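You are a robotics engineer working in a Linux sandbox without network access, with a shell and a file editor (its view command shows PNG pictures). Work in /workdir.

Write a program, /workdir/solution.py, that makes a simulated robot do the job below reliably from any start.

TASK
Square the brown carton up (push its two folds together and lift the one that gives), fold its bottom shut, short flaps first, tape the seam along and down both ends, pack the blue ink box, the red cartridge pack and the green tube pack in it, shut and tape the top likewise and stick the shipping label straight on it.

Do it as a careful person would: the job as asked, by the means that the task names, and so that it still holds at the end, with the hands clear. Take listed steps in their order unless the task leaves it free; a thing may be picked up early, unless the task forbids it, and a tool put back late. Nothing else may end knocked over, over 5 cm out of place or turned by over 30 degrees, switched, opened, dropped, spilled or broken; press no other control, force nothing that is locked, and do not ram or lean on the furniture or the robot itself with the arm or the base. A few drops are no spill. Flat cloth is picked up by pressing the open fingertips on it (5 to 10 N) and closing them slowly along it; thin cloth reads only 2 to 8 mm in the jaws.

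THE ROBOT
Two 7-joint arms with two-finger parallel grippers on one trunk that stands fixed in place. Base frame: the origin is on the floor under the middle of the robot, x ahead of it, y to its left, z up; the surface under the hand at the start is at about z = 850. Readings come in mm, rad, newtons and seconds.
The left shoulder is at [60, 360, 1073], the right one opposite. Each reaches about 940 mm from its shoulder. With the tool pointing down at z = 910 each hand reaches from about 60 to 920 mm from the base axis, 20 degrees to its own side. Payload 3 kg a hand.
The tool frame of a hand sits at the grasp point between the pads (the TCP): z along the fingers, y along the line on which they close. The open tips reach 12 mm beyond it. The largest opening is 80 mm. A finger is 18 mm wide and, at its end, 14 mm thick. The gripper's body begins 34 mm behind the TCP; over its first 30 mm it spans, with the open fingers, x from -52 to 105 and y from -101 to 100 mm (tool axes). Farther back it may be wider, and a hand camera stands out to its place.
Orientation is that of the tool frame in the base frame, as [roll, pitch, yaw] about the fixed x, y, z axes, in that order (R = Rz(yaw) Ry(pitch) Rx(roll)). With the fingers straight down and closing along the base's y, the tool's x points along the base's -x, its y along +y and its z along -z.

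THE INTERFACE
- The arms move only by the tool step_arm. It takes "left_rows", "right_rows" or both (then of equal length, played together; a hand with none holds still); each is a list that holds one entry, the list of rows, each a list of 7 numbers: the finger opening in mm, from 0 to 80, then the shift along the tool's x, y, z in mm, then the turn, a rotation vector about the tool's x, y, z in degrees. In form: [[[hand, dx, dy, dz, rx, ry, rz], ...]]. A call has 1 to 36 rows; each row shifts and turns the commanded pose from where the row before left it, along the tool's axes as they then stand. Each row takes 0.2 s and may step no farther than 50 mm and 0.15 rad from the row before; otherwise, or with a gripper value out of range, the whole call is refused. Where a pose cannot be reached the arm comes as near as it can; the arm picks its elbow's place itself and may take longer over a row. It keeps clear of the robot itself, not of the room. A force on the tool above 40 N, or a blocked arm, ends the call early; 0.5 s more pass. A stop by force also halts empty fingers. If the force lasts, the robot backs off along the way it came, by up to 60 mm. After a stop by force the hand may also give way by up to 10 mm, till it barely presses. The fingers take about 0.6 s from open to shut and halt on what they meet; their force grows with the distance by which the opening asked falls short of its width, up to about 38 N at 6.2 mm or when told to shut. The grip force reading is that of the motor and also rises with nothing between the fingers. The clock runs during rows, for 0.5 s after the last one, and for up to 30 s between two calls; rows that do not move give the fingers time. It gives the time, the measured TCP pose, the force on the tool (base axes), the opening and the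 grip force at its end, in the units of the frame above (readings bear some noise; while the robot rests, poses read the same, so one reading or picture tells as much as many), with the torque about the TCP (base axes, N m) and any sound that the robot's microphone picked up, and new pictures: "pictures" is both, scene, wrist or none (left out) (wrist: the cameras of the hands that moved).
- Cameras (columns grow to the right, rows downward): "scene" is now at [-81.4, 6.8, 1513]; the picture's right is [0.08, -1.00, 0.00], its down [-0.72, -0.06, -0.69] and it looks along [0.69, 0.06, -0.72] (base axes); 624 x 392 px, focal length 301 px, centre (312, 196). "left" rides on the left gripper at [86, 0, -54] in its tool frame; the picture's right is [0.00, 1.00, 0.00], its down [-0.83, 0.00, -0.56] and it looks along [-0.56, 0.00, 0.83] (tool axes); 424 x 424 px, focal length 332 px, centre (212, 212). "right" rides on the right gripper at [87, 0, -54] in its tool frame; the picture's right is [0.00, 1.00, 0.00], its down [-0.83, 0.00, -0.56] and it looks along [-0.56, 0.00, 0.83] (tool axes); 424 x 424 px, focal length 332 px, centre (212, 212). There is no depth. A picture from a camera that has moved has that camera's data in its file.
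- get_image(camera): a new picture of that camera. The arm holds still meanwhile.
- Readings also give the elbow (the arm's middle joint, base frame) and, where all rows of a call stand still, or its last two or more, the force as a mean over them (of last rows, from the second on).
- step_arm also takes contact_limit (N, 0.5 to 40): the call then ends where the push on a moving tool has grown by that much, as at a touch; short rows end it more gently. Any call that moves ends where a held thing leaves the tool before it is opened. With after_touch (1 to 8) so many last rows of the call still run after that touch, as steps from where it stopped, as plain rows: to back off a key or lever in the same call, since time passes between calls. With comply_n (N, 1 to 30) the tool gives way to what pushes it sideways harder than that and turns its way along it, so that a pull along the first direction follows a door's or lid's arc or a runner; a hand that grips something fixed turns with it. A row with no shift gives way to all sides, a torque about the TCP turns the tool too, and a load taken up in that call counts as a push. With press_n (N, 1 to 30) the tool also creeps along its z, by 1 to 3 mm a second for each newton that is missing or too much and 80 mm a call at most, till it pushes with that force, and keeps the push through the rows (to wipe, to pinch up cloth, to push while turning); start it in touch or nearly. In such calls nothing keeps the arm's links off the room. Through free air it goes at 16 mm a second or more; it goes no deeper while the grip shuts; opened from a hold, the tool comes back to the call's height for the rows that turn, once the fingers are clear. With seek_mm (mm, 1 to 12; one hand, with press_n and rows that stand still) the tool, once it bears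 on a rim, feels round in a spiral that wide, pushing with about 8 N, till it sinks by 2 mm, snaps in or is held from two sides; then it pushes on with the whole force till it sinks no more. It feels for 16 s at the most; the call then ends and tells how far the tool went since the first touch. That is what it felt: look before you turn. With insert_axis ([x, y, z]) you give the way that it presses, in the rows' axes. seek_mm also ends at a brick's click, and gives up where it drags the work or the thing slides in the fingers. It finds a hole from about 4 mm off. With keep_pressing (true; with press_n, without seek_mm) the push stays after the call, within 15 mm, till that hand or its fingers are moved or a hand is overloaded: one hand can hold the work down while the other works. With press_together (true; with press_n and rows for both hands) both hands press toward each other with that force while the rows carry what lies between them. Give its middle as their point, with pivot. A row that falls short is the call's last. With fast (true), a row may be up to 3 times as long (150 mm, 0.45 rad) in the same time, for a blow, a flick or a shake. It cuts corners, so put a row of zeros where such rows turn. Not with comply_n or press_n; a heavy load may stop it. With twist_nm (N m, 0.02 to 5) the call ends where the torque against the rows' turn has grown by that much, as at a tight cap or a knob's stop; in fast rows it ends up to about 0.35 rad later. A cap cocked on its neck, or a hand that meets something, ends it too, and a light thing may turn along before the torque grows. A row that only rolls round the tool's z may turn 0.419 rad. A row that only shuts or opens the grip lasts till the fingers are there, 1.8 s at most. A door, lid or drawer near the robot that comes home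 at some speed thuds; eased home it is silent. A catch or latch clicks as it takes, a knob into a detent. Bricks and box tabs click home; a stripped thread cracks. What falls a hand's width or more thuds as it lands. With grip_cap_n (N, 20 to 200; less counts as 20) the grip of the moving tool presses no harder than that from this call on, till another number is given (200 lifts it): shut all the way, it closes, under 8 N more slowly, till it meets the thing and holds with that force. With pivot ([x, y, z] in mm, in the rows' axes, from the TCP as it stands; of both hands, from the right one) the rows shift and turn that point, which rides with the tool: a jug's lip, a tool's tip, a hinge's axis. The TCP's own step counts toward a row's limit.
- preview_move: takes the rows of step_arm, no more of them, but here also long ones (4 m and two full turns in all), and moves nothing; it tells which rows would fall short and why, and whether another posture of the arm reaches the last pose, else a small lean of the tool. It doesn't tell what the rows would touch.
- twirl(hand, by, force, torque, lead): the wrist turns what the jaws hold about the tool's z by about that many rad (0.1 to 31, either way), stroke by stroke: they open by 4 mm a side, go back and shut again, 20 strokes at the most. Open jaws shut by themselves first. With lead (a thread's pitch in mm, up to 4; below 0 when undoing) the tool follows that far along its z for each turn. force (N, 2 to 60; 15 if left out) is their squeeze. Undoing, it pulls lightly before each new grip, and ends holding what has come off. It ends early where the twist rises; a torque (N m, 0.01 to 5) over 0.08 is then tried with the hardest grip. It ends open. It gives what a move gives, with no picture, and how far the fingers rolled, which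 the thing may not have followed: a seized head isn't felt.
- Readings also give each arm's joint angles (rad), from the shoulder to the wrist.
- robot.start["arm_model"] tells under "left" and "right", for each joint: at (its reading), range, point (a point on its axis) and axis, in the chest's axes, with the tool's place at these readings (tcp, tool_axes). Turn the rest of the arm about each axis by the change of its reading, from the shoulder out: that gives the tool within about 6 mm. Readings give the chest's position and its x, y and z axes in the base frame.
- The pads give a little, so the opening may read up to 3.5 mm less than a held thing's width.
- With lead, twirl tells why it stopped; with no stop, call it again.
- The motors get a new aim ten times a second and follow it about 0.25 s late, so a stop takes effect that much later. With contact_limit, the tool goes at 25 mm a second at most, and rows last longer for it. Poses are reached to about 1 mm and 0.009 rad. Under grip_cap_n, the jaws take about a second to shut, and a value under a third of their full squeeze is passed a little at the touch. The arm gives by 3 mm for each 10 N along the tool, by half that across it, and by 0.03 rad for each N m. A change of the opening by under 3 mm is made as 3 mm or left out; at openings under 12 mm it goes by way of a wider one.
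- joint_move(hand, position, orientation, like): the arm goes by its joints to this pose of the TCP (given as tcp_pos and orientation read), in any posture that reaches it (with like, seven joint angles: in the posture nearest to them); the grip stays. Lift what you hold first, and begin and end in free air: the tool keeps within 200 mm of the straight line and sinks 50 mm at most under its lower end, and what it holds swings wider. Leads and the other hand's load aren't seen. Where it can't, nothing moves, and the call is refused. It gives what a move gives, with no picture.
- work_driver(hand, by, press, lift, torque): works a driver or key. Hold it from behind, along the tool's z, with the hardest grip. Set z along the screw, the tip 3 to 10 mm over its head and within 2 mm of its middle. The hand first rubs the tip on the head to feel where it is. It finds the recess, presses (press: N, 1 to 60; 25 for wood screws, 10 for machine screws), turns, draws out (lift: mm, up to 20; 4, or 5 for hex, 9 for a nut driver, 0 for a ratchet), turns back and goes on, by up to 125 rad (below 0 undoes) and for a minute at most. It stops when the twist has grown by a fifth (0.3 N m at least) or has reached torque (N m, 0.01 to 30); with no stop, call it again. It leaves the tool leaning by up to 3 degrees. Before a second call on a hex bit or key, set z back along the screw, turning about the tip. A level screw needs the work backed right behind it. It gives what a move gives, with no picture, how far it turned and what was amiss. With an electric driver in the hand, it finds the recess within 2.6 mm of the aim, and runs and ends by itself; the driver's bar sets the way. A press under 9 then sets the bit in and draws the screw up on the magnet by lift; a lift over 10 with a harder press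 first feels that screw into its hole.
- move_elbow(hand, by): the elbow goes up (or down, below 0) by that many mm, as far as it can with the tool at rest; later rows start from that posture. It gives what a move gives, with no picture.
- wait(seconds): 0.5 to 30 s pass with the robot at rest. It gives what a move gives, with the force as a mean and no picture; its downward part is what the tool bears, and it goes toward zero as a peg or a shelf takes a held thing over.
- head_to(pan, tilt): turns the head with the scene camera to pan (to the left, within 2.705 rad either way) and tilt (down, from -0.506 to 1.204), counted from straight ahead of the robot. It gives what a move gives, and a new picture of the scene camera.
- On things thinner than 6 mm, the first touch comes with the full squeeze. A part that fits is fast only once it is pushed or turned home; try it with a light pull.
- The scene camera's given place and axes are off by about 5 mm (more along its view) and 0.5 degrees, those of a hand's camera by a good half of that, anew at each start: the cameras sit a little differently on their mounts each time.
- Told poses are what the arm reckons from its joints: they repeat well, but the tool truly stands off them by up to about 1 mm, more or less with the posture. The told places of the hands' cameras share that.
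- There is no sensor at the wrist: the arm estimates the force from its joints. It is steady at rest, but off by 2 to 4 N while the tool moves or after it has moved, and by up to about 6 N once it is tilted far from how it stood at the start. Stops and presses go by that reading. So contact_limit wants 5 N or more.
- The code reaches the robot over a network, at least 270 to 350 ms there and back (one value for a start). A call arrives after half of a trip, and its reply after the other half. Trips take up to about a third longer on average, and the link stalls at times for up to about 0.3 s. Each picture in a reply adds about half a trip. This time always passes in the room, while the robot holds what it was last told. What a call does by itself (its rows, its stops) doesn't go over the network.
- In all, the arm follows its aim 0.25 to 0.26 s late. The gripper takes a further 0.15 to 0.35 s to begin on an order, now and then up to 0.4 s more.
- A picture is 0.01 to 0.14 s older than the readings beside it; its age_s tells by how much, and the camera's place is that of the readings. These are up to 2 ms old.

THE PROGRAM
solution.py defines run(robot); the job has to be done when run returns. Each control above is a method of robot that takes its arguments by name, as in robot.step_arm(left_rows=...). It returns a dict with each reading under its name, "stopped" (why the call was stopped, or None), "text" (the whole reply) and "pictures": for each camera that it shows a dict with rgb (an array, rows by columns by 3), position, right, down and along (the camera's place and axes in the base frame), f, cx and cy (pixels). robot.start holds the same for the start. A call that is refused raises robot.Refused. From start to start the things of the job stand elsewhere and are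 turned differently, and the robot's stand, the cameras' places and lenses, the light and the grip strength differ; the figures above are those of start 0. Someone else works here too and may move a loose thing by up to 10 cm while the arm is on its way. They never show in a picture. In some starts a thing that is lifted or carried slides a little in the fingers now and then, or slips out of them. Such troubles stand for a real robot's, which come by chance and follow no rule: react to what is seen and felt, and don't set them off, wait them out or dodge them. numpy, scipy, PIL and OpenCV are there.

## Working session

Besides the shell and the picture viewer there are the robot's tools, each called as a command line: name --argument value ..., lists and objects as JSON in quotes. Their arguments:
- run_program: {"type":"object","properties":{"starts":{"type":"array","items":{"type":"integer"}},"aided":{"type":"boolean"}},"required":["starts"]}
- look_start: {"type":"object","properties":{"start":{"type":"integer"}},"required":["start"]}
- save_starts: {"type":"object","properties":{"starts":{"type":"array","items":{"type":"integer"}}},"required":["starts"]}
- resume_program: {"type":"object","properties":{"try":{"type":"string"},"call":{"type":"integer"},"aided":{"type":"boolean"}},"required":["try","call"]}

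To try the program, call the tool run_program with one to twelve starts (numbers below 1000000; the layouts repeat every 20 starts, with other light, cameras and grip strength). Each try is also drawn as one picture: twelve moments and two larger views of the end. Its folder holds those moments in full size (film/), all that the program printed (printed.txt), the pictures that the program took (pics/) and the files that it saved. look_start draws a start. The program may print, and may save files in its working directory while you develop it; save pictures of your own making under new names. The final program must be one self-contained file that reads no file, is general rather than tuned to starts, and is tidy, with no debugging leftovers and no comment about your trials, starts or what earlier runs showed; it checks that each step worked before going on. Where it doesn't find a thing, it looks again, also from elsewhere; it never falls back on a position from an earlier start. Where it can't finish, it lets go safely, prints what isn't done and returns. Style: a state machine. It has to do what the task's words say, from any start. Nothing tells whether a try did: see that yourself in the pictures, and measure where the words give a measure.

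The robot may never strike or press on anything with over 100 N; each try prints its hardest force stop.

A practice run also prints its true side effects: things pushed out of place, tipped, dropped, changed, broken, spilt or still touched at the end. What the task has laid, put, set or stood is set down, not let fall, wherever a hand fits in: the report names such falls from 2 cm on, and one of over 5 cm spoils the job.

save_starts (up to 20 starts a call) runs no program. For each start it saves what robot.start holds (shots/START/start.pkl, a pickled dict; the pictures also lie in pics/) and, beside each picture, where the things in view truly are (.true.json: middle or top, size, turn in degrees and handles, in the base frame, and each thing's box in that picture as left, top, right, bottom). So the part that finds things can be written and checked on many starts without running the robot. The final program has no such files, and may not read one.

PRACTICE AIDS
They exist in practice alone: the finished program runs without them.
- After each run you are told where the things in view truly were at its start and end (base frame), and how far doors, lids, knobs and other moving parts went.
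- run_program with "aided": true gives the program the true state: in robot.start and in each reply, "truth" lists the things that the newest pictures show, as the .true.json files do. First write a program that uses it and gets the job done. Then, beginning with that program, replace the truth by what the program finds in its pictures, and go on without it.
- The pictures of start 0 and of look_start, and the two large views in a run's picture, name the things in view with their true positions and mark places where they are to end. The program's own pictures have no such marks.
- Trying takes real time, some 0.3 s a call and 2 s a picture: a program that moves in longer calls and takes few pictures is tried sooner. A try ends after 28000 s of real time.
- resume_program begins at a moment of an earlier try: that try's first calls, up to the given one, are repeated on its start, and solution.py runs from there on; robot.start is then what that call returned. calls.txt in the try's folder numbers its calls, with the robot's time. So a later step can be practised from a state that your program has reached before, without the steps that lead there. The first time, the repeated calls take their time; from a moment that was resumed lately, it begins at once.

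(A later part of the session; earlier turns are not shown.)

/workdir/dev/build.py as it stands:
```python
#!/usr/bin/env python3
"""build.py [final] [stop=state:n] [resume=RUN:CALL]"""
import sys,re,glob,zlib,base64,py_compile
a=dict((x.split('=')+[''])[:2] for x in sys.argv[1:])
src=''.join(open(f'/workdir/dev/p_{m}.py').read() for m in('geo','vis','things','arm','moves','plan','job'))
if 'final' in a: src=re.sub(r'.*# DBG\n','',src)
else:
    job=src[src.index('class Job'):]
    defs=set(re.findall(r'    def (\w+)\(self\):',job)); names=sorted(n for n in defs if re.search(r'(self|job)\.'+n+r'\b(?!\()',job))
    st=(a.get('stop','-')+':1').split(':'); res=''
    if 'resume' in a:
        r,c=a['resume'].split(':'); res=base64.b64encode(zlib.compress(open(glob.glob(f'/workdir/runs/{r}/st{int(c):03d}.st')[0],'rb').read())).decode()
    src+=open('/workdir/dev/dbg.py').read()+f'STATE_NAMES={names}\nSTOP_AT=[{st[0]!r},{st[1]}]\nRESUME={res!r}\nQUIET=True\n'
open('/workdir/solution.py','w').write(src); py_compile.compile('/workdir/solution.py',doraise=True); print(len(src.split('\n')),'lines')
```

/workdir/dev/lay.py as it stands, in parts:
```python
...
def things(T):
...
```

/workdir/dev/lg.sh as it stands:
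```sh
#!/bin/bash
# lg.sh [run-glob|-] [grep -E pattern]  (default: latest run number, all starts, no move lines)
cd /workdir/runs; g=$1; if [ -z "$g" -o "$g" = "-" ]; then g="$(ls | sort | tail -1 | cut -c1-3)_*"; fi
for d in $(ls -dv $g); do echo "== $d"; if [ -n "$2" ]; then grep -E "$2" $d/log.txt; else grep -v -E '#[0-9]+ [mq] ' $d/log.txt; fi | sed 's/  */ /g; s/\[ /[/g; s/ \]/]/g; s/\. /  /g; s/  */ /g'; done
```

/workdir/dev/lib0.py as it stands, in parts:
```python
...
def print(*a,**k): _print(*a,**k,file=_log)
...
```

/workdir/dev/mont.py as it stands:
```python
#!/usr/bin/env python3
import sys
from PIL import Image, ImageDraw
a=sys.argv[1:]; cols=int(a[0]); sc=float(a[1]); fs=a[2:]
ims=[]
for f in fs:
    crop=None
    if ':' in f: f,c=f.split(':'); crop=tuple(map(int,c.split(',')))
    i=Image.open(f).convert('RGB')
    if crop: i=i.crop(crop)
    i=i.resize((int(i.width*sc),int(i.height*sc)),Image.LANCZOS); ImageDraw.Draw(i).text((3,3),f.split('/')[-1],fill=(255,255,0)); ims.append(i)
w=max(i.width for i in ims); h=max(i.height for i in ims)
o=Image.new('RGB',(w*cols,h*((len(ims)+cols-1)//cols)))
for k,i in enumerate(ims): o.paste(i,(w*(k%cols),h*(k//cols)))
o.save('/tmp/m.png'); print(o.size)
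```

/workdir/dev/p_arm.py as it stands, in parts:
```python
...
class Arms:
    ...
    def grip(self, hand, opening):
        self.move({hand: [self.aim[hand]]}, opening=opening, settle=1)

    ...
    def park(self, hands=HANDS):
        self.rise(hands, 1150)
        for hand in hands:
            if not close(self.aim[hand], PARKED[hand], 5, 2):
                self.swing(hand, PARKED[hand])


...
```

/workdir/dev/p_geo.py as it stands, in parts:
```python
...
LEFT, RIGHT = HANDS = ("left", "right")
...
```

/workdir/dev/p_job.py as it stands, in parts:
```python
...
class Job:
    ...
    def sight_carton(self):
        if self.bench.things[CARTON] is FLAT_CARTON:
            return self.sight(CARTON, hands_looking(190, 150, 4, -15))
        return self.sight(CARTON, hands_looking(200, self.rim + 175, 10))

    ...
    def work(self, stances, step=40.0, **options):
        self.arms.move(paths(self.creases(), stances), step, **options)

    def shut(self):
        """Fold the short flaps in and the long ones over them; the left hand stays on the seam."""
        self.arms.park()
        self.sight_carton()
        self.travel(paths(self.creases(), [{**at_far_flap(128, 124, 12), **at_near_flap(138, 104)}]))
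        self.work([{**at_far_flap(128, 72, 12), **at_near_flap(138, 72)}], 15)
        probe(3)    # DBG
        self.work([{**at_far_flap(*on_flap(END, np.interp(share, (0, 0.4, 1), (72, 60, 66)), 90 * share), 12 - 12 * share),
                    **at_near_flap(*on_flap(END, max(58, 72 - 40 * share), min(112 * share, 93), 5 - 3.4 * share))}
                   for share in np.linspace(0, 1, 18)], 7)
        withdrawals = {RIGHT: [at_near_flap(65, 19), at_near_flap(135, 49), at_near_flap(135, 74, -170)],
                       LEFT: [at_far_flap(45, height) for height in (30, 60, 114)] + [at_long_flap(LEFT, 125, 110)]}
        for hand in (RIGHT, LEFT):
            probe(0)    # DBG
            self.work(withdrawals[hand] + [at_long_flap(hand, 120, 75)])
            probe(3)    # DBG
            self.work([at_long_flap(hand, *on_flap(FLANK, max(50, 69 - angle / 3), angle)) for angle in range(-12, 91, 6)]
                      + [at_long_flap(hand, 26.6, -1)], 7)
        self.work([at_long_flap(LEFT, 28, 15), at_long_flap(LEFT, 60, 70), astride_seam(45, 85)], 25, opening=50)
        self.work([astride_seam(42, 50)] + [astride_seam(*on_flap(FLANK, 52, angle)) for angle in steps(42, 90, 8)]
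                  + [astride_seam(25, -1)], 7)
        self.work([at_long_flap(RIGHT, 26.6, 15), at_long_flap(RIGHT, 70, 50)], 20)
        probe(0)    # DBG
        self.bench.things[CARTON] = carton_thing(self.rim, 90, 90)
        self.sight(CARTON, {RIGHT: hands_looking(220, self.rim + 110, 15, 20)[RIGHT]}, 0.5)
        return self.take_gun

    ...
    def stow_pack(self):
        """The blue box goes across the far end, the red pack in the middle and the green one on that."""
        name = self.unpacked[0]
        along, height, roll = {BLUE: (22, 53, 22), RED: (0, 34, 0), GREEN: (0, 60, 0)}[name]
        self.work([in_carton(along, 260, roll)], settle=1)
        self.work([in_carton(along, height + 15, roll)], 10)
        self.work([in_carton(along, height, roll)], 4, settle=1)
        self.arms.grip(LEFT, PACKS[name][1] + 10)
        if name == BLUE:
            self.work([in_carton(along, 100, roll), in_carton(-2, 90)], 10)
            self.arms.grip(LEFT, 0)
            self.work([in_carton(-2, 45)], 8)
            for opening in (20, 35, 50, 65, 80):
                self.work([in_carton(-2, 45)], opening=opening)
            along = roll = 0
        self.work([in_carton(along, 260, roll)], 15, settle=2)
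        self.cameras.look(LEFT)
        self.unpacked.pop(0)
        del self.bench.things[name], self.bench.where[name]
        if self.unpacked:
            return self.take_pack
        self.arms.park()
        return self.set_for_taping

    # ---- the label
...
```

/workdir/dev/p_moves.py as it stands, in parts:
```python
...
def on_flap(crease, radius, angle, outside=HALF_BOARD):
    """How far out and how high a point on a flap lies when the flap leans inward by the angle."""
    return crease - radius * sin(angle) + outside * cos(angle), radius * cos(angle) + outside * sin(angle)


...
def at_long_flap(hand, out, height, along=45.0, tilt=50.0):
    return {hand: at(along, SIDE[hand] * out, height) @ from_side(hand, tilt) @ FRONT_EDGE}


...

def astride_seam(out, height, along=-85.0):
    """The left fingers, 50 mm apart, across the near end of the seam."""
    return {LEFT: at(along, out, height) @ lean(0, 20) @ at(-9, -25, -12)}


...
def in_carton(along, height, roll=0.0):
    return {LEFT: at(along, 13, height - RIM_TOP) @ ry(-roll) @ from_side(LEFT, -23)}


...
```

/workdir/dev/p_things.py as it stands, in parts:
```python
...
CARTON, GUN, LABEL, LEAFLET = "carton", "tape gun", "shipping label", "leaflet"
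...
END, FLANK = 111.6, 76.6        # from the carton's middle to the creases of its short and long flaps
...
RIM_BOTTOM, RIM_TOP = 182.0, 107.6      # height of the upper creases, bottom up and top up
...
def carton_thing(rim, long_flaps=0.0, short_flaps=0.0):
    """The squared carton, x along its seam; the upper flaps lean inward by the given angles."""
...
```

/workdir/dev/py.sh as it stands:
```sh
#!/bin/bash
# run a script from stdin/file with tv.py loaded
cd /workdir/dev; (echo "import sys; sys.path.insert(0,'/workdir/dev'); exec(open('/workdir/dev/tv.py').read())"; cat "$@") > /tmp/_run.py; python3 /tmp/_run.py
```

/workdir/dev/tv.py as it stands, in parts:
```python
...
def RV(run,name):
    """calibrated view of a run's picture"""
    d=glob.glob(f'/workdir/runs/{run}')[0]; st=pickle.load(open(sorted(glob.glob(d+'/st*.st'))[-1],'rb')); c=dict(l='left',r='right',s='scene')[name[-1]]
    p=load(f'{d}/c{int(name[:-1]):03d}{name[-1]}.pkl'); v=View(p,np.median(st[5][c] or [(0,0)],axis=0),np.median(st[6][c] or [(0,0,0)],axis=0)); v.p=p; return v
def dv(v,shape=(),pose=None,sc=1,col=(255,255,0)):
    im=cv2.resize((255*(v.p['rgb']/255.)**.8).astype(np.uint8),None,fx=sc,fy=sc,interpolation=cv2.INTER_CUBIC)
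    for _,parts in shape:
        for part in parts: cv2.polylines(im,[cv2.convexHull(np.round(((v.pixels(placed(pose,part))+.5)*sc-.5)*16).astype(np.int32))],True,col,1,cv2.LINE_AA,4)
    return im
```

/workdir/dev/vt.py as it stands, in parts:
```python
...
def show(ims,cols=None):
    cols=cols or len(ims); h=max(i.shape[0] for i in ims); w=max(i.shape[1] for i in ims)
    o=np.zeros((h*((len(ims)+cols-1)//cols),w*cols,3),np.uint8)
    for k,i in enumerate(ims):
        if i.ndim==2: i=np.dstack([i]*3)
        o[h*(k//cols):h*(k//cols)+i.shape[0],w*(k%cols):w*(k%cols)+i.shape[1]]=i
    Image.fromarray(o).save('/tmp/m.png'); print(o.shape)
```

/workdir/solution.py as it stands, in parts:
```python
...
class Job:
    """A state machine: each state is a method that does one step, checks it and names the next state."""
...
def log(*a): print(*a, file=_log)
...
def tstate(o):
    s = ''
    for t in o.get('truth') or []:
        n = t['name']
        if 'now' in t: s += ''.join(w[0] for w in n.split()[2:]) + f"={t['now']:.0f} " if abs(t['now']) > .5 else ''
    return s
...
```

```bash
cd /workdir && dev/lg.sh | sed -E 's/(bw|lw|rw)=[0-9]+ //g'
```

```text
== 040_start3
SHUT #33 t88
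 #38 sight carton [551.5 -28.3 -9.5] err [-1.5 3.2 0.] 
 #42 P0/27 [552.5 -31.5 -9.5] [2 0 0] [0 2 -4]
 #44 P3/27 [550.5 -31 -8.7] rbf=5 lbf=6 [2 0 1] [0 1 -2]
 #46 P6/27 [550.5 -31 -8.7] rbf=13 lbf=13 [3 0 4] [-2 2 0]
 #48 P9/27 [549.5 -30.5 -8.5] rbf=24 lbf=19 [3 0 4] [-3 2 1]
 #50 P12/27 [549 -30.5 -8.5] rbf=33 lbf=26 [3 0 4] [-1 4 3]
 #52 P15/27 [549 -31.5 -8.5] rbf=50 lbf=39 [2 0 3] [-1 3 4]
 #54 P18/27 [548.5 -30.5 -8.5] rbf=74 lbf=56 [3 0 2] [-2 2 1]
 #56 P21/27 [547.5 -30.5 -8.] rbf=99 lbf=72 btf=1 [1 -1 4] [0 1 1]
 #58 P24/27 [547 -30.5 -7.9] rbf=101 lbf=89 btf=1 [1 0 3] [-1 0 1]
 #61 P0/26 [545.5 -31 -8.7] lbf=89 rbf=89 btf=1 [0 0 3] [3 -2 -3]
 #63 P3/26 [545.5 -31 -8.7] bbf=1 lbf=89 rbf=89 btf=1 [0 0 4] [2 -1 0]
 #65 P6/26 [545.5 -30 -8.7] bbf=8 lbf=89 rbf=89 [0 1 3] [-1 -2 2]
 #67 P9/26 [545.5 -30 -8.7] bbf=15 lbf=89 rbf=89 ftf=1 [0 1 3] [-1 -2 8]
 #69 P12/26 [545.5 -30 -8.7] bbf=32 lbf=89 rbf=89 ftf=1 [0 0 3] [0 -3 3]
 #71 P15/26 [545.5 -30.5 -8.5] bbf=48 lbf=89 rbf=89 btf=1 [0 0 4] [2 -3 6]
 #73 P18/26 [545.5 -31 -8.7] bbf=66 lbf=89 rbf=89 btf=1 [0 -1 3] [4 0 6]
 #75 P21/26 [545.5 -31 -8.7] lbf=89 bbf=83 rbf=90 btf=1 [0 -1 3] [3 0 4]
 #77 P24/26 [545.5 -31 -8.7] lbf=90 bbf=90 rbf=90 btf=1 [0 -2 2] [2 1 6]
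 #80 P0/26 [545.5 -31.5 -8.5] lbf=90 bbf=90 rbf=90 btf=1 [-1 0 -3] [1 0 6]
 #82 P3/26 [545.5 -31.5 -8.5] lbf=90 bbf=90 rbf=90 btf=1 [0 1 -3] [1 0 6]
 #84 P6/26 [545.5 -32 -8.7] lbf=90 bbf=90 fbf=4 rbf=90 btf=2 [0 2 0] [1 0 6]
 #86 P9/26 [545.5 -32 -8.7] lbf=90 bbf=90 fbf=11 rbf=90 btf=2 ftf=-1 [0 2 5] [0 -2 6]
 #88 P12/26 [545.5 -32 -8.7] lbf=90 bbf=90 fbf=28 rbf=90 btf=2 ftf=-1 [1 2 5] [0 -1 6]
 #90 P15/26 [545.5 -32 -8.7] lbf=90 bbf=90 fbf=42 rbf=90 btf=2 ftf=-1 [0 1 6] [2 -1 5]
 #92 P18/26 [545.5 -32 -8.7] lbf=90 bbf=90 fbf=60 rbf=90 btf=2 [1 0 5] [1 0 6]
 #94 P21/26 [545.5 -31 -8.7] lbf=90 fbf=80 bbf=90 rbf=90 btf=1 [0 -3 4] [2 1 6]
 #96 P24/26 [545.5 -31 -8.7] lbf=90 fbf=90 bbf=90 rbf=90 btf=1 [0 -1 3] [2 1 6]
 #98 P0/16 [544.5 -31 -8.7] lbf=90 bbf=90 fbf=47 rbf=90 btf=1 [0 -1 -4] [1 0 6]
 #100 P3/16 [544.5 -31 -8.7] lbf=90 bbf=90 fbf=47 rbf=90 btf=1 [-1 -1 -3] [2 0 5]
 #102 P6/16 [544.5 -31 -8.7] lbf=90 bbf=90 fbf=47 rbf=90 btf=1 [1 0 -2] [2 0 6]
 #104 P9/16 [544.5 -31 -8.7] lbf=90 bbf=90 fbf=47 rbf=90 btf=1 [1 -1 -2] [2 0 5]
 #106 P12/16 [544.5 -31 -8.7] lbf=90 bbf=90 fbf=47 rbf=90 btf=1 [1 0 0] [2 0 6]
 #108 P15/16 [544.5 -31 -8.7] lbf=90 bbf=90 fbf=47 rbf=90 btf=1 [0 1 0] [1 -1 6]
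 #110 P0/17 [544.5 -31 -8.7] lbf=90 bbf=90 rbf=90 fbf=47 btf=1 [0 1 1] [2 -1 5]
 #112 P3/17 [544.5 -31 -8.7] lbf=90 bbf=90 rbf=90 fbf=47 btf=1 [0 1 0] [2 -1 6]
 #114 P6/17 [544.5 -31 -8.7] lbf=90 bbf=90 rbf=90 fbf=47 btf=1 [0 1 -1] [2 -1 6]
 #116 P9/17 [544.5 -31 -8.7] lbf=90 rbf=90 bbf=90 fbf=62 btf=1 [0 0 1] [1 -1 6]
 #118 P12/17 [544.5 -31 -8.7] rbf=90 lbf=90 bbf=90 fbf=81 btf=1 [1 1 3] [2 -1 5]
 #120 P15/17 [544.5 -31 -8.7] rbf=90 lbf=90 bbf=90 fbf=90 btf=1 [2 -2 5] [2 0 5]
 #122 P0/4 [544.5 -31 -8.7] rbf=90 bbf=89 lbf=90 fbf=89 btf=1 [0 0 7] [2 0 -2]
 #124 P3/4 [544.5 -30.5 -8.5] rbf=90 fbf=89 bbf=89 lbf=90 btf=1 [0 0 7] [2 -1 -1]
 #126 sight carton [543.1 -29 -8.2] err [-1.4 1.5 0.3] rbf=90 fbf=89 bbf=89 lbf=90 btf=1 
TAKE_GUN #126 t0
END #126 t0
```

```bash
cd /workdir && python3 - <<'E'
import re
p='dev/p_job.py'; s=open(p).read()
s=re.sub(r' *probe\(\d\)    # DBG\n','',s)
s=s.replace('''        if self.unpacked:
            return self.take_pack
        self.arms.park()
        return self.set_for_taping
''','''        return self.take_pack if self.unpacked else self.raise_flaps

    def raise_flaps(self):
        """Bend the long flaps back till they stand upright by themselves."""
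        self.arms.park()
        self.sight_carton()
        self.work([outside_long_flaps(175, 110), outside_long_flaps(150, 38)])
        self.work([outside_long_flaps(*on_flap(FLANK, 50, angle)) for angle in range(-48, 31, 6)], 7)
        self.work([outside_long_flaps(100, 60), outside_long_flaps(150, 120)], 20)
        self.bench.things[CARTON] = carton_thing(RIM_TOP)
        return self.set_for_taping
''')
open(p,'w').write(s)
p='dev/p_moves.py'; s=open(p).read()
s=s.replace('''def astride_seam''','''def outside_long_flaps(out, height):
    return {**at_long_flap(LEFT, out, height, 0), **at_long_flap(RIGHT, out, height, 0)}


def astride_seam''')
open(p,'w').write(s)
E
dev/build.py resume=038_start3:33 stop=turn_over:1
```

```text
1186 lines
```

resume_program --try "038_start3" --call 33 --aided true

```text
start 3: the program ran to its end; ended at 245 s after 53 calls; force stops 0; side effects: none; picture: runs/041_start3/film.png
truly, at the start (base frame, mm): brown carton middle [550.0, 25.0, 852.0], turned -90.0 degrees; blue ink box middle [702.0, 375.0, 872.0], turned -84.0 degrees; brown carton inside top [503.0, 25.0, 928.0], turned -90.0 degrees; red cartridge pack middle [567.0, 374.0, 867.0], turned -171.0 degrees; green tube pack middle [716.0, 210.0, 863.0], turned -143.0 degrees; shipping label middle [575.0, -490.0, 925.0], turned -90.0 degrees; brown carton back top flap middle [641.0, -125.0, 861.0], turned to 0.0 degrees (shut 90.0, open 0.0); brown carton back wall middle [550.0, -125.0, 861.0], turned to 178.0 degrees (shut 90.0, open 0.0); red tape gun middle [569.0, -351.0, 879.0], turned 10.0 degrees; brown carton back bottom flap middle [459.0, -125.0, 861.0], turned to 0.0 degrees (shut 90.0, open 0.0); brown carton front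 top flap middle [641.0, 25.0, 852.0], turned to 0.0 degrees (shut 90.0, open 0.0); brown carton left top flap middle [637.0, 60.0, 858.0], turned to 0.0 degrees (shut 90.0, open 0.0); carton leaflet middle [919.0, -20.0, 983.0], turned -90.0 degrees; brown carton left wall middle [550.0, 60.0, 858.0], turned to 2.0 degrees (shut 90.0, open 0.0); brown carton front bottom flap middle [459.0, 25.0, 852.0], turned to 0.0 degrees (shut 90.0, open 0.0); label feeder middle [601.0, -490.0, 887.0], turned -90.0 degrees
truly, at the end (base frame, mm): brown carton middle [560.0, 45.0, 979.0], turned 172.0 degrees; blue ink box middle [702.0, 375.0, 872.0], turned -84.0 degrees; brown carton inside top [549.0, -31.0, 1026.0], turned 172.0 degrees; red cartridge pack middle [567.0, 374.0, 867.0], turned -171.0 degrees; green tube pack middle [716.0, 210.0, 863.0], turned -143.0 degrees; shipping label middle [575.0, -490.0, 925.0], turned -90.0 degrees; brown carton back bottom flap middle [543.0, -69.0, 1032.0], turned to 89.7 degrees (shut 90.0, open 0.0); brown carton front bottom flap middle [555.0, 7.0, 1032.0], turned to 89.8 degrees (shut 90.0, open 0.0); brown carton back wall middle [538.0, -107.0, 979.0], turned to 90.4 degrees (shut 90.0, open 0.0); brown carton right bottom flap middle [476.0, -21.0, 1028.0], turned to 89.7 degrees (shut 90.0, open 0.0); brown carton left bottom flap middle [622.0, -41.0, 1028.0], turned to 89.7 degrees (shut 90.0, open 0.0); brown carton right wall middle [438.0, -15.0, 979.0], turned to 89.6 degrees (shut 90.0, open 0.0); brown carton left wall middle [660.0, -46.0, 979.0], turned to 89.6 degrees (shut 90.0, open 0.0); brown carton back top flap middle [538.0, -106.0, 888.0], turned to 0.8 degrees (shut 90.0, open 0.0); brown carton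 front top flap middle [560.0, 45.0, 888.0], turned to 0.7 degrees (shut 90.0, open 0.0); red tape gun middle [569.0, -351.0, 879.0], turned 10.0 degrees
truly, parts that move: brown carton back top flap turns from 90 (shut) to 0 (open) degrees: 0 at the start, 0 to 1.3 on the way, 0.8 at the end; brown carton back wall turns from 90 (shut) to 0 (open) degrees: 178 at the start, 90.4 to 178 on the way, 90.4 at the end; brown carton back bottom flap turns from 90 (shut) to 0 (open) degrees: 0 at the start, 0 to 90.2 on the way, 89.7 at the end; brown carton front top flap turns from 90 (shut) to 0 (open) degrees: 0 at the start, 0 to 0.7 on the way, 0.7 at the end; brown carton left top flap turns from 90 (shut) to 0 (open) degrees: 0 at the start, 0 to 0 on the way, 0 at the end; brown carton left wall turns from 90 (shut) to 0 (open) degrees: 2 at the start, 2 to 89.6 on the way, 89.6 at the end; brown carton front bottom flap turns from 90 (shut) to 0 (open) degrees: 0 at the start, 0 to 89.9 on the way, 89.8 at the end; brown carton right bottom flap turns from 90 (shut) to 0 (open) degrees: -0 at the start, -0 to 101.6 on the way, 89.7 at the end
```

```bash
cd /workdir && dev/lg.sh - '^[A-Z]| (m|T|sight) |Error|File' | sed -E 's/(bw|lw|rw)=[0-9]+ //g' | tail -45
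```

```text
 #46 m l[475.8 6.1 1132.] F[1.4 0.1 -1.8] g49.8
 #47 m l[471.9 -14.8 1049.] F[-0.9 -1.3 5.2] g49.8
 #48 m r[582.8 -107.8 1096.2] F[1.4 -0.8 -1.5] g80.1
 #49 m r[532.4 -247.7 1141.7] F[2.9 -0.2 -0.8] g80.1
 #50 sight carton [543.4 -28.6 -9.4] err [-2.6 2.4 -0.1] rbf=90 fbf=88 bbf=88 lbf=90 ftf=1 btf=1 
TAKE_GUN #50 t0
 #51 m r[532.1 -247.6 1149.5] F[2.1 -0.5 -1.9] g80.1
 #52 m r[420.5 -430 1200.2] F[1.2 0.2 -3.2] g80.1
 #53 m r[514.2 -378 990.1] F[0.2 0.4 -1.4] g80.1
 #54 sight tape gun [481.8 -382.9 10.4] err [1.8 1.1 0.4] 
 #55 m r[525.6 -375.3 925.8] F[1.1 -0.2 -1.7] g50.1
 #56 m r[525.9 -375 894.] F[-0.3 0.3 -1.3] g50.1
 #57 m r[525.5 -375 894.1] F[1.2 -0.6 -1.2] g21.9
 #58 m r[525.6 -375.7 1013.6] F[2.1 -0.1 -4.9] g21.9
TAPE #58 t161
 #59 m r[645.1 -233.1 1267.6] F[3.2 0.7 -8.4] g21.9
 #62 m r[744.9 -78.1 1249.3] F[2.6 -0.5 -8.6] g21.9
 #66 m r[761.5 -81.3 1156.6] F[3 -0.3 -6.1] g21.9
 #67 T heard: rip, rip, rip, rip
 #67 m r[648 -62.3 1230.4] F[3.5 0 0.2] g21.9
 #68 T heard: rip, rip
 #68 m r[601.3 -53.2 1230.4] F[4.3 -0.2 -0.2] g21.9
 #69 m l[543.1 34.6 1062.2] F[0.5 -0.5 -3.5] g49.8
 #70 m l[542.9 34.8 1048.2] F[0.5 -0.1 1.7] g79.8
 #71 T heard: rip, rip, rip
 #71 m r[441.2 -26.7 1229.7] F[3.1 -0.1 1.6] g21.9
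 #72 T heard: rip, rip, rip
 #72 m r[305.7 -3.6 1179.8] F[0.6 1.8 -6.8] g21.9
 #73 m r[308.3 -3.7 1133.8] F[1 1.3 -3.8] g21.9
 #74 T heard: snap
 #74 m r[310.1 -4.2 1152.8] F[2.7 -0.8 -7.8] g21.9
 #75 m r[378.9 -16.4 1284.1] F[2.7 1.5 -8.] g21.9
 #76 m l[558.5 124.7 1167.1] F[0 -1.8 -3.9] g79.8
RETURN_GUN #76 t220
 #77 m r[525.7 -375.1 917.9] F[1.3 1.4 -4.9] g21.9
 #78 m r[526.1 -375.8 894.1] F[-0.7 -0.2 4.6] g21.9
 #79 m r[525.4 -375.6 894.5] F[2.6 0.4 0.2] g49.8
 #80 m r[526.6 -374.7 1148.9] F[1.1 -1.2 -0.4] g49.8
 #81 m l[420.1 429.6 1200.1] F[0.3 0.3 -0.6] g79.8
 #82 m r[420 -429.9 1200.5] F[0.6 0.2 -1.5] g49.8
INSPECT_SEAM #82 t238
 #83 m l[575.2 168.5 1207.3] F[-0.5 0.6 -1.3] g79.8 | r[511.6 -226 1206.] F[0.9 0 -1.6] g79.8
 #85 sight carton [547.9 -28.9 -8.3] err [-1.1 1.6 -0.4] bbf=90 fbf=90 rbf=90 lbf=90 btf=1 ftf=1 
TURN_OVER #86 t0
END #86 t0
```

```bash
cd /workdir/runs/041_start3 && ls c06* c08* && python3 ../../dev/mont.py 3 1.2 c060s.png:150,0,574,392 c061r.png c063s.png:150,0,574,392 c065l.png c084l.png c086s.png:100,0,524,392
```

```text
c060s.pkl
c060s.png
c061r.pkl
c061r.png
c063s.pkl
c063s.png
c064r.pkl
c064r.png
c065l.pkl
c065l.png
c084l.pkl
c084l.png
c085r.pkl
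c085r.png
c086s.pkl
c086s.png
(1524, 1016)
```

View /tmp/m.png

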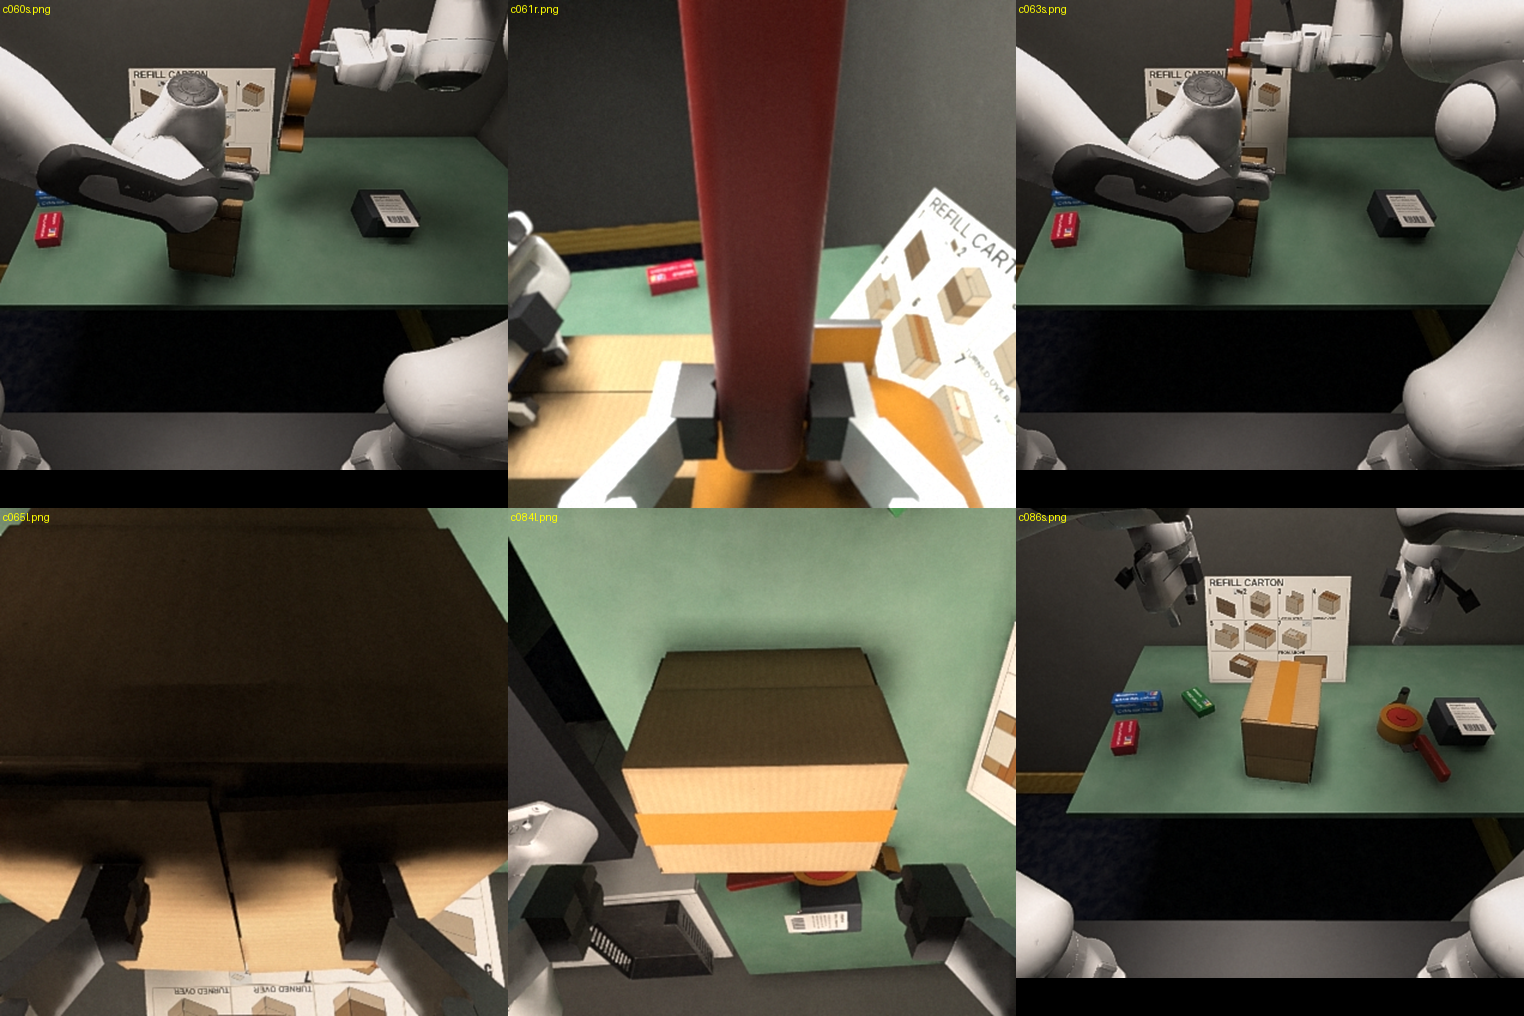

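```bash
cd /workdir && tail -2 runs/041_start3/calls.txt | cut -c1-150; dev/build.py resume=041_start3:86
```

```text
85 243.4 s get_image
86 244.2 s get_image
1186 lines
```

resume_program --try "041_start3" --call 86 --aided true

```text
start 3: the program ran to its end; ended at 448 s after 85 calls; force stops 1, the hardest at 44 N; side effects: ord carton left top is still touched; ord carton right top is still touched; picture: runs/042_start3/film.png
truly, at the start (base frame, mm): brown carton middle [550.0, 25.0, 852.0], turned -90.0 degrees; blue ink box middle [702.0, 375.0, 872.0], turned -84.0 degrees; brown carton inside top [503.0, 25.0, 928.0], turned -90.0 degrees; red cartridge pack middle [567.0, 374.0, 867.0], turned -171.0 degrees; green tube pack middle [716.0, 210.0, 863.0], turned -143.0 degrees; shipping label middle [575.0, -490.0, 925.0], turned -90.0 degrees; brown carton back top flap middle [641.0, -125.0, 861.0], turned to 0.0 degrees (shut 90.0, open 0.0); brown carton back wall middle [550.0, -125.0, 861.0], turned to 178.0 degrees (shut 90.0, open 0.0); red tape gun middle [569.0, -351.0, 879.0], turned 10.0 degrees; brown carton back bottom flap middle [459.0, -125.0, 861.0], turned to 0.0 degrees (shut 90.0, open 0.0); brown carton front top flap middle [641.0, 25.0, 852.0], turned to 0.0 degrees (shut 90.0, open 0.0); brown carton left top flap middle [637.0, 60.0, 858.0], turned to 0.0 degrees (shut 90.0, open 0.0); carton leaflet middle [919.0, -20.0, 983.0], turned -90.0 degrees; brown carton left wall middle [550.0, 60.0, 858.0], turned to 2.0 degrees (shut 90.0, open 0.0); brown carton front bottom flap middle [459.0, 25.0, 852.0], turned to 0.0 degrees (shut 90.0, open 0.0); label feeder middle [601.0, -490.0, 887.0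], turned -90.0 degrees
truly, at the end (base frame, mm): brown carton middle [555.0, 59.0, 905.0], turned -5.0 degrees; blue ink box middle [626.0, -20.0, 880.0], turned -91.0 degrees; red cartridge pack middle [546.0, -17.0, 871.0], turned 88.0 degrees; green tube pack middle [546.0, -14.0, 901.0], turned -91.0 degrees; shipping label middle [575.0, -490.0, 925.0], turned -90.0 degrees; brown carton left top flap middle [441.0, -9.0, 993.0], turned to 2.4 degrees (shut 90.0, open 0.0); brown carton right top flap middle [660.0, -27.0, 993.0], turned to 2.4 degrees (shut 90.0, open 0.0); brown carton front top flap middle [555.0, 56.0, 996.0], turned to 4.2 degrees (shut 90.0, open 0.0); brown carton left wall middle [439.0, -9.0, 905.0], turned to 88.7 degrees (shut 90.0, open 0.0); brown carton back top flap middle [546.0, -92.0, 997.0], turned to 4.3 degrees (shut 90.0, open 0.0); brown carton right wall middle [662.0, -28.0, 905.0], turned to 88.7 degrees (shut 90.0, open 0.0); brown carton back wall middle [546.0, -95.0, 905.0], turned to 91.3 degrees (shut 90.0, open 0.0); brown carton front bottom flap middle [552.0, 20.0, 852.0], turned to 89.7 degrees (shut 90.0, open 0.0); carton leaflet middle [919.0, -20.0, 983.0], turned -90.0 degrees; red tape gun middle [569.0, -351.0, 879.0], turned 10.0 degrees
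truly, parts that move: brown carton back top flap turns from 90 (shut) to 0 (open) degrees: 0 at the start, -70.6 to 33.8 on the way, 4.3 at the end; brown carton back wall turns from 90 (shut) to 0 (open) degrees: 178 at the start, 90.4 to 178 on the way, 91.3 at the end; brown carton back bottom flap turns from 90 (shut) to 0 (open) degrees: 0 at the start, 0 to 90.2 on the way, 89.7 at the end; brown carton front top flap turns from 90 (shut) to 0 (open) degrees: 0 at the start, -69.9 to 32.3 on the way, 4.2 at the end; brown carton left top flap turns from 90 (shut) to 0 (open) degrees: 0 at the start, -1.7 to 2.4 on the way, 2.4 at the end; brown carton left wall turns from 90 (shut) to 0 (open) degrees: 2 at the start, 2 to 89.6 on the way, 88.7 at the end; brown carton front bottom flap turns from 90 (shut) to 0 (open) degrees: 0 at the start, 0 to 89.9 on the way, 89.7 at the end; brown carton right bottom flap turns from 90 (shut) to 0 (open) degrees: -0 at the start, -0 to 101.6 on the way, 89.7 at the end
```

```bash
cd /workdir && dev/lg.sh | sed -E 's/(bw|lw|rw)=[0-9]+ //g; s/.bf=(89|90) //g' | tail -75
```

```text
== 042_start3
TURN_OVER #86 t244
 place_for_packing [547.9 -28.9 -8.3] 0.1s
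SPREAD_FLAPS #94 t274
 #97 sight carton [545.5 -25.6 -7.5] err [-1 2.9 0.5] ftf=1 btf=1 
 #103 sight carton [545.9 -23.4 -7.] err [-1.1 3.1 0.4] ftf=-34 btf=-34 
TAKE_PACK #106 t299
 #108 sight blue ink box [700.5 375.5 -84.3] err [-1.5 0.5 -0.3] 
STOW_PACK #112 t314
 #115 T the left forearm leant on something, up to 19 N
 #116 T the left forearm leant on something, up to 21 N
 #117 T the left forearm leant on something, up to 19 N
TAKE_PACK #126 t0
 #128 sight red cartridge pack [565.5 373.6 9.6] err [-1.5 -0.4 0.6] 
STOW_PACK #132 t358
TAKE_PACK #138 t0
 #140 sight green tube pack [714.6 210 37.1] err [-1.4 -0 0.1] 
STOW_PACK #144 t388
RAISE_FLAPS #150 t0
 #155 sight carton [549.1 -22.2 -9.] err [-1.4 2.3 0.5] ftf=-34 btf=-34 ltf=-2 
SET_FOR_TAPING #158 t423
 #161 sight carton [549.3 -21.7 -9.1] err [-1.2 2.8 0.4] btf=4 ftf=4 ltf=-2 
 place_for_taping [549.3 -21.7 -9.1] 0.0s
SHUT #161 t0
 #167 sight carton [549.3 -21.2 -8.7] err [-1.2 3.3 0.8] btf=4 ftf=4 ltf=-2 
 #170 T stops so far: 1, the hardest at 44 N
 #170 T stopped in row 12 (right hand): the force on the tool passed its limit at 44 N (the readings are from after the stop); the commanded pose is now the measured one
TROUBLE shut stopped in row 12 (right hand): the force on the tool passed its limit at 44 N (the readings are from after the stop); the commanded pose is now the m
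 S ltf=2 rtf=2 ftf=4 btf=4 
END #171 t0
```

```bash
cd /workdir && dev/lg.sh - '#(11[3-9]|12[0-5]|169|170) [mq]'; ls runs/042_start3/film; cd runs/042_start3; python3 ../../dev/mont.py 4 1 c126l.png c138l.png c150l.png c171s.png:100,0,524,392
```

```text
== 042_start3
 #113 m l[570.7 -13.4 1109.4] F[-0.3 1.6 -2.2] g42.9
 #113 q l[0.48, 0.22, 0.32, 1.75, -0.66, 1.23, -0.57]
 #114 m l[570.4 -13.5 917.3] F[-0.2 0.3 -0.4] g42.9
 #114 q l[0.51, 0.46, 0.26, 1.9, -0.86, 0.94, -0.3]
 #115 m l[571.6 -15.8 906.7] F[-0.5 1.5 -0.4] g42.9
 #115 q l[0.52, 0.48, 0.25, 1.89, -0.87, 0.92, -0.28]
 #116 m l[571.9 -15.7 906.5] F[-0.4 1.3 1.] g54.0
 #116 q l[0.52, 0.48, 0.25, 1.89, -0.87, 0.93, -0.28]
 #117 m l[546.6 -11.1 938.3] F[0.1 1.8 0.6] g54.0
 #117 q l[0.44, 0.5, 0.35, 1.73, -0.51, 1.25, -0.68]
 #118 m l[546.9 -11 938.6] F[0.3 1.5 0.6] g0.0
 #118 q l[0.44, 0.5, 0.35, 1.73, -0.51, 1.25, -0.68]
 #119 m l[546.2 -10.4 893.9] F[0.2 0.4 1.1] g0.0
 #119 q l[0.45, 0.56, 0.34, 1.75, -0.54, 1.18, -0.64]
 #120 m l[546.4 -10.3 894.] F[0.3 0.4 1.] g20.1
 #120 q l[0.44, 0.56, 0.34, 1.75, -0.54, 1.18, -0.64]
 #121 m l[546.4 -10.3 893.9] F[0.4 0.3 1.] g35.1
 #121 q l[0.45, 0.56, 0.34, 1.75, -0.54, 1.18, -0.64]
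 #122 m l[546.3 -10.3 894.] F[0.4 0.3 1.3] g50.1
 #122 q l[0.44, 0.56, 0.34, 1.75, -0.54, 1.18, -0.64]
 #123 m l[546.3 -10.3 893.9] F[0.6 0.4 1.] g65.1
 #123 q l[0.44, 0.56, 0.34, 1.75, -0.54, 1.18, -0.64]
 #124 m l[546.3 -10.3 893.9] F[0.6 0.4 1.1] g80.1
 #124 q l[0.44, 0.56, 0.34, 1.75, -0.54, 1.18, -0.64]
 #125 m l[548.5 -11.4 1108.7] F[0.7 1 0.] g80.1
 #125 q l[0.44, 0.36, 0.38, 1.5, -0.43, 1.59, -0.82]
 #169 m l[641.7 5.3 1029.1] F[-0.3 -0.2 0.4] g80.1 | r[351.9 -31.9 1008.6] F[0.2 2.3 -2.2] g79.8
 #169 q l[0.44, 0.35, 0.14, 1.77, -0.17, 0.85, -1.06] | r[0.15, -0.46, 0.82, 2.69, -0.26, 0.55, -0.26]
 #170 m l[622.9 18.2 1030.] F[6.3 0.9 -1.9] g80.1 | r[386.3 -36.7 1006.9] F[-4.9 1 2.3] g79.8
 #170 q l[0.43, 0.28, 0.14, 1.85, -0.17, 0.84, -1.02] | r[0.01, -0.42, 0.87, 2.66, -0.39, 0.48, -0.2]
00_86s.png
01_105s.png
02_122s.png
03_150s.png
04_166s.png
05_208s.png
06_233s.png
07_274s.png
08_305s.png
09_358s.png
10_403s.png
11_448s.png
(1696, 424)
```

View /tmp/m.png

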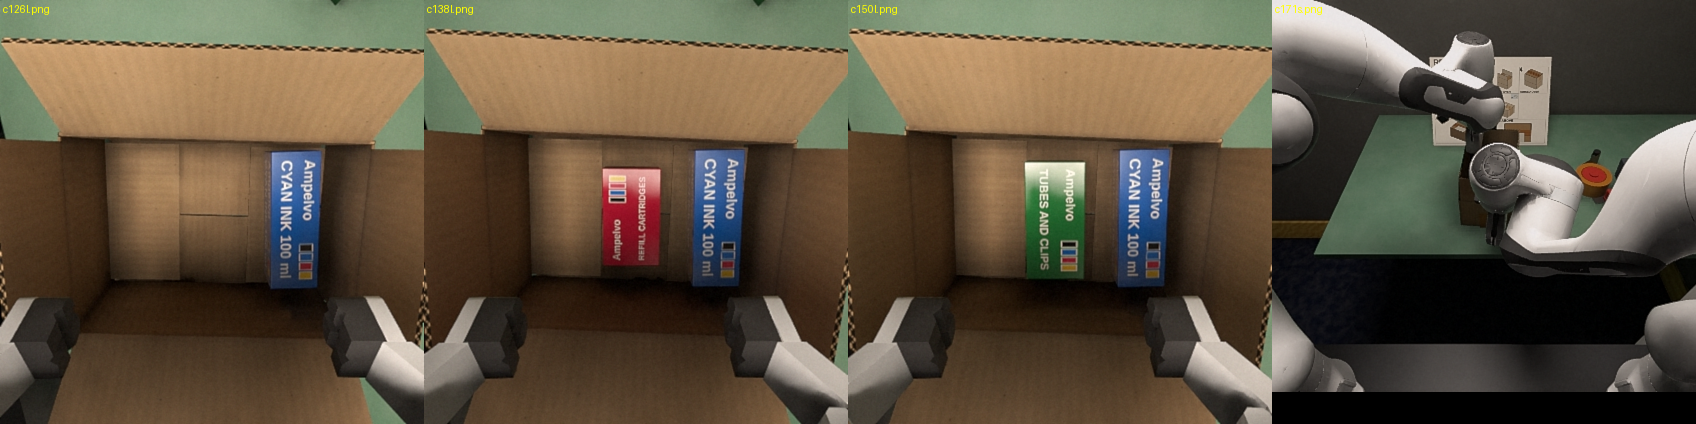

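```bash
cd /workdir && python3 - <<'E'
import re
p='dev/p_job.py'; s=open(p).read()
s=s.replace('range(-48, 31, 6)','range(-48, 13, 6)').replace('till they stand upright by themselves','till they stand nearly upright by themselves')
s=s.replace('''        self.bench.things[CARTON] = carton_thing(RIM_TOP)
        return self.set_for_taping''','''        self.bench.things[CARTON] = carton_thing(RIM_TOP, -7)
        return self.set_for_taping''')
s=s.replace('BLUE: (22, 53, 22)','BLUE: (16, 50, 14)')
s=s.replace('''            self.work([in_carton(along, 100, roll), in_carton(-2, 90)], 10)
            self.arms.grip(LEFT, 0)
            self.work([in_carton(-2, 45)], 8)
            for opening in (20, 35, 50, 65, 80):
                self.work([in_carton(-2, 45)], opening=opening)
''','''            self.work([in_carton(along, 85, roll), in_carton(-along, 85, -roll)], 10)
            self.arms.grip(LEFT, 0)
            self.work([in_carton(-along, 48, -roll), in_carton(0, 45)], 6)
            for opening in (20, 35, 50, 65, 80):
                self.work([in_carton(0, 45)], opening=opening)
''')
s=s.replace("for angle in range(-12, 91, 6)]","for angle in range(-18, 91, 6)]").replace("max(50, 69 - angle / 3)","np.interp(angle, (-12, 57), (72, 50))")
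open(p,'w').write(s)
E
dev/build.py resume=042_start3:150
```

```text
1186 lines
```

resume_program --try "042_start3" --call 150 --aided true

```text
start 3: the program ran to its end; ended at 448 s after 21 calls; force stops 1, the hardest at 45 N; side effects: ord carton left top is still touched; ord carton right top is still touched; picture: runs/043_start3/film.png
truly, at the start (base frame, mm): brown carton middle [550.0, 25.0, 852.0], turned -90.0 degrees; blue ink box middle [702.0, 375.0, 872.0], turned -84.0 degrees; brown carton inside top [503.0, 25.0, 928.0], turned -90.0 degrees; red cartridge pack middle [567.0, 374.0, 867.0], turned -171.0 degrees; green tube pack middle [716.0, 210.0, 863.0], turned -143.0 degrees; shipping label middle [575.0, -490.0, 925.0], turned -90.0 degrees; brown carton back top flap middle [641.0, -125.0, 861.0], turned to 0.0 degrees (shut 90.0, open 0.0); brown carton back wall middle [550.0, -125.0, 861.0], turned to 178.0 degrees (shut 90.0, open 0.0); red tape gun middle [569.0, -351.0, 879.0], turned 10.0 degrees; brown carton back bottom flap middle [459.0, -125.0, 861.0], turned to 0.0 degrees (shut 90.0, open 0.0); brown carton front top flap middle [641.0, 25.0, 852.0], turned to 0.0 degrees (shut 90.0, open 0.0); brown carton left top flap middle [637.0, 60.0, 858.0], turned to 0.0 degrees (shut 90.0, open 0.0); carton leaflet middle [919.0, -20.0, 983.0], turned -90.0 degrees; brown carton left wall middle [550.0, 60.0, 858.0], turned to 2.0 degrees (shut 90.0, open 0.0); brown carton front bottom flap middle [459.0, 25.0, 852.0], turned to 0.0 degrees (shut 90.0, open 0.0); label feeder middle [601.0, -490.0, 887.0], turned -90.0 degrees
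truly, at the end (base frame, mm): brown carton middle [553.0, 60.0, 905.0], turned -4.0 degrees; blue ink box middle [623.0, -18.0, 880.0], turned -90.0 degrees; red cartridge pack middle [543.0, -14.0, 871.0], turned 88.0 degrees; green tube pack middle [763.0, 296.0, 863.0], turned -139.0 degrees; shipping label middle [575.0, -490.0, 925.0], turned -90.0 degrees; brown carton left top flap middle [439.0, -10.0, 993.0], turned to 2.4 degrees (shut 90.0, open 0.0); brown carton right top flap middle [659.0, -25.0, 993.0], turned to 2.4 degrees (shut 90.0, open 0.0); brown carton front top flap middle [553.0, 57.0, 997.0], turned to 4.3 degrees (shut 90.0, open 0.0); brown carton left wall middle [437.0, -9.0, 905.0], turned to 88.9 degrees (shut 90.0, open 0.0); brown carton back top flap middle [545.0, -91.0, 996.0], turned to 4.4 degrees (shut 90.0, open 0.0); brown carton right wall middle [660.0, -25.0, 905.0], turned to 88.9 degrees (shut 90.0, open 0.0); brown carton back wall middle [545.0, -94.0, 905.0], turned to 91.1 degrees (shut 90.0, open 0.0); carton leaflet middle [919.0, -20.0, 983.0], turned -90.0 degrees; red tape gun middle [569.0, -351.0, 879.0], turned 10.0 degrees
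truly, parts that move: brown carton back top flap turns from 90 (shut) to 0 (open) degrees: 0 at the start, -70.6 to 20.2 on the way, 4.4 at the end; brown carton back wall turns from 90 (shut) to 0 (open) degrees: 178 at the start, 90.4 to 178 on the way, 91.1 at the end; brown carton back bottom flap turns from 90 (shut) to 0 (open) degrees: 0 at the start, 0 to 89.7 on the way, 89.7 at the end; brown carton front top flap turns from 90 (shut) to 0 (open) degrees: 0 at the start, -69.9 to 20.5 on the way, 4.3 at the end; brown carton left top flap turns from 90 (shut) to 0 (open) degrees: 0 at the start, -1.7 to 2.4 on the way, 2.4 at the end; brown carton left wall turns from 90 (shut) to 0 (open) degrees: 2 at the start, 2 to 89.6 on the way, 88.9 at the end; brown carton front bottom flap turns from 90 (shut) to 0 (open) degrees: 0 at the start, 0 to 89.8 on the way, 89.7 at the end; brown carton right bottom flap turns from 90 (shut) to 0 (open) degrees: 89.7 at the start, 89.7 to 89.7 on the way, 89.7 at the end
```

```bash
cd /workdir && dev/lg.sh | sed -E 's/(bw|lw|rw)=[0-9]+ //g; s/.bf=(89|90) //g' | tail -75
```

```text
== 043_start3
RAISE_FLAPS #150 t404
 #155 sight carton [550.8 -23 -7.9] err [-0.7 2.5 0.6] btf=-34 ftf=-34 ltf=-2 
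SET_FOR_TAPING #158 t423
 #161 sight carton [546.9 -20.8 -7.4] err [-1.1 1.7 0.5] ftf=4 btf=4 ltf=-1 
 place_for_taping [546.9 -20.8 -7.4] 0.0s
SHUT #161 t0
 #167 sight carton [546.6 -20 -7.4] err [-1.4 2.5 0.5] btf=4 ftf=4 ltf=-1 
 #170 T stops so far: 1, the hardest at 45 N
 #170 T stopped in row 11 (right hand): the force on the tool passed its limit at 45 N (the readings are from after the stop); the commanded pose is now the measured one
TROUBLE shut stopped in row 11 (right hand): the force on the tool passed its limit at 45 N (the readings are from after the stop); the commanded pose is now the m
 S ltf=2 rtf=2 ftf=4 btf=4 
END #171 t0
```

```bash
cd /workdir && cat > /tmp/a.py <<'E'
ims=[]
for r in('042_start3','043_start3'):
  for n in('160l','161r'):
    v=RV(r,n); print(r,n,[(t['name'][13:],t['now']) for t in v.p['truth'] if 'now' in t and 'top' in t['name']]); ims.append(dv(v))
show(ims)
E
dev/py.sh /tmp/a.py
```

```text
042_start3 160l [('back top flap', 4.3), ('front top flap', 4.3), ('right top flap', -0.0), ('left top flap', -1.5)]
042_start3 161r [('back top flap', 4.3), ('front top flap', 4.3), ('right top flap', -0.0), ('left top flap', -1.5)]
043_start3 160l [('front top flap', 4.3), ('back top flap', 4.3), ('right top flap', -0.0), ('left top flap', -1.4)]
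043_start3 161r [('front top flap', 4.3), ('back top flap', 4.3), ('right top flap', -0.0), ('left top flap', -1.4)]
(424, 1696, 3)
```

```bash
cd /workdir && cat > dev/x.sh <<'E'
#!/bin/bash
# x.sh RUN:CALL < code defining exp(self)   -> solution.py that runs exp(job) from that state
cd /workdir; dev/build.py resume=$1 >/dev/null; cat >> solution.py; echo "
Job.run = lambda self, state: exp(self)
def tl(tag='', c='scene'): log('  ', tag, tstate(SPY.get_image(camera=c)), f'#{SPY.n}')" >> solution.py; python3 -m py_compile solution.py
E
chmod +x dev/x.sh; dev/x.sh 042_start3:150 <<'E'
def exp(self):
    self.arms.park(); self.sight_carton()
    self.work([outside_long_flaps(175, 110), outside_long_flaps(150, 38)])
    for top in (-30,-24,-18,-12,-6,0):
        self.work([outside_long_flaps(*on_flap(FLANK, 50, angle)) for angle in range(-48, top+1, 6)], 7); tl(top)
        self.work([outside_long_flaps(*on_flap(FLANK, 50, angle)) for angle in range(top, -55, -6)]+[outside_long_flaps(140, 35)], 7); tl('rest')
E
```

```text
(no output)
```

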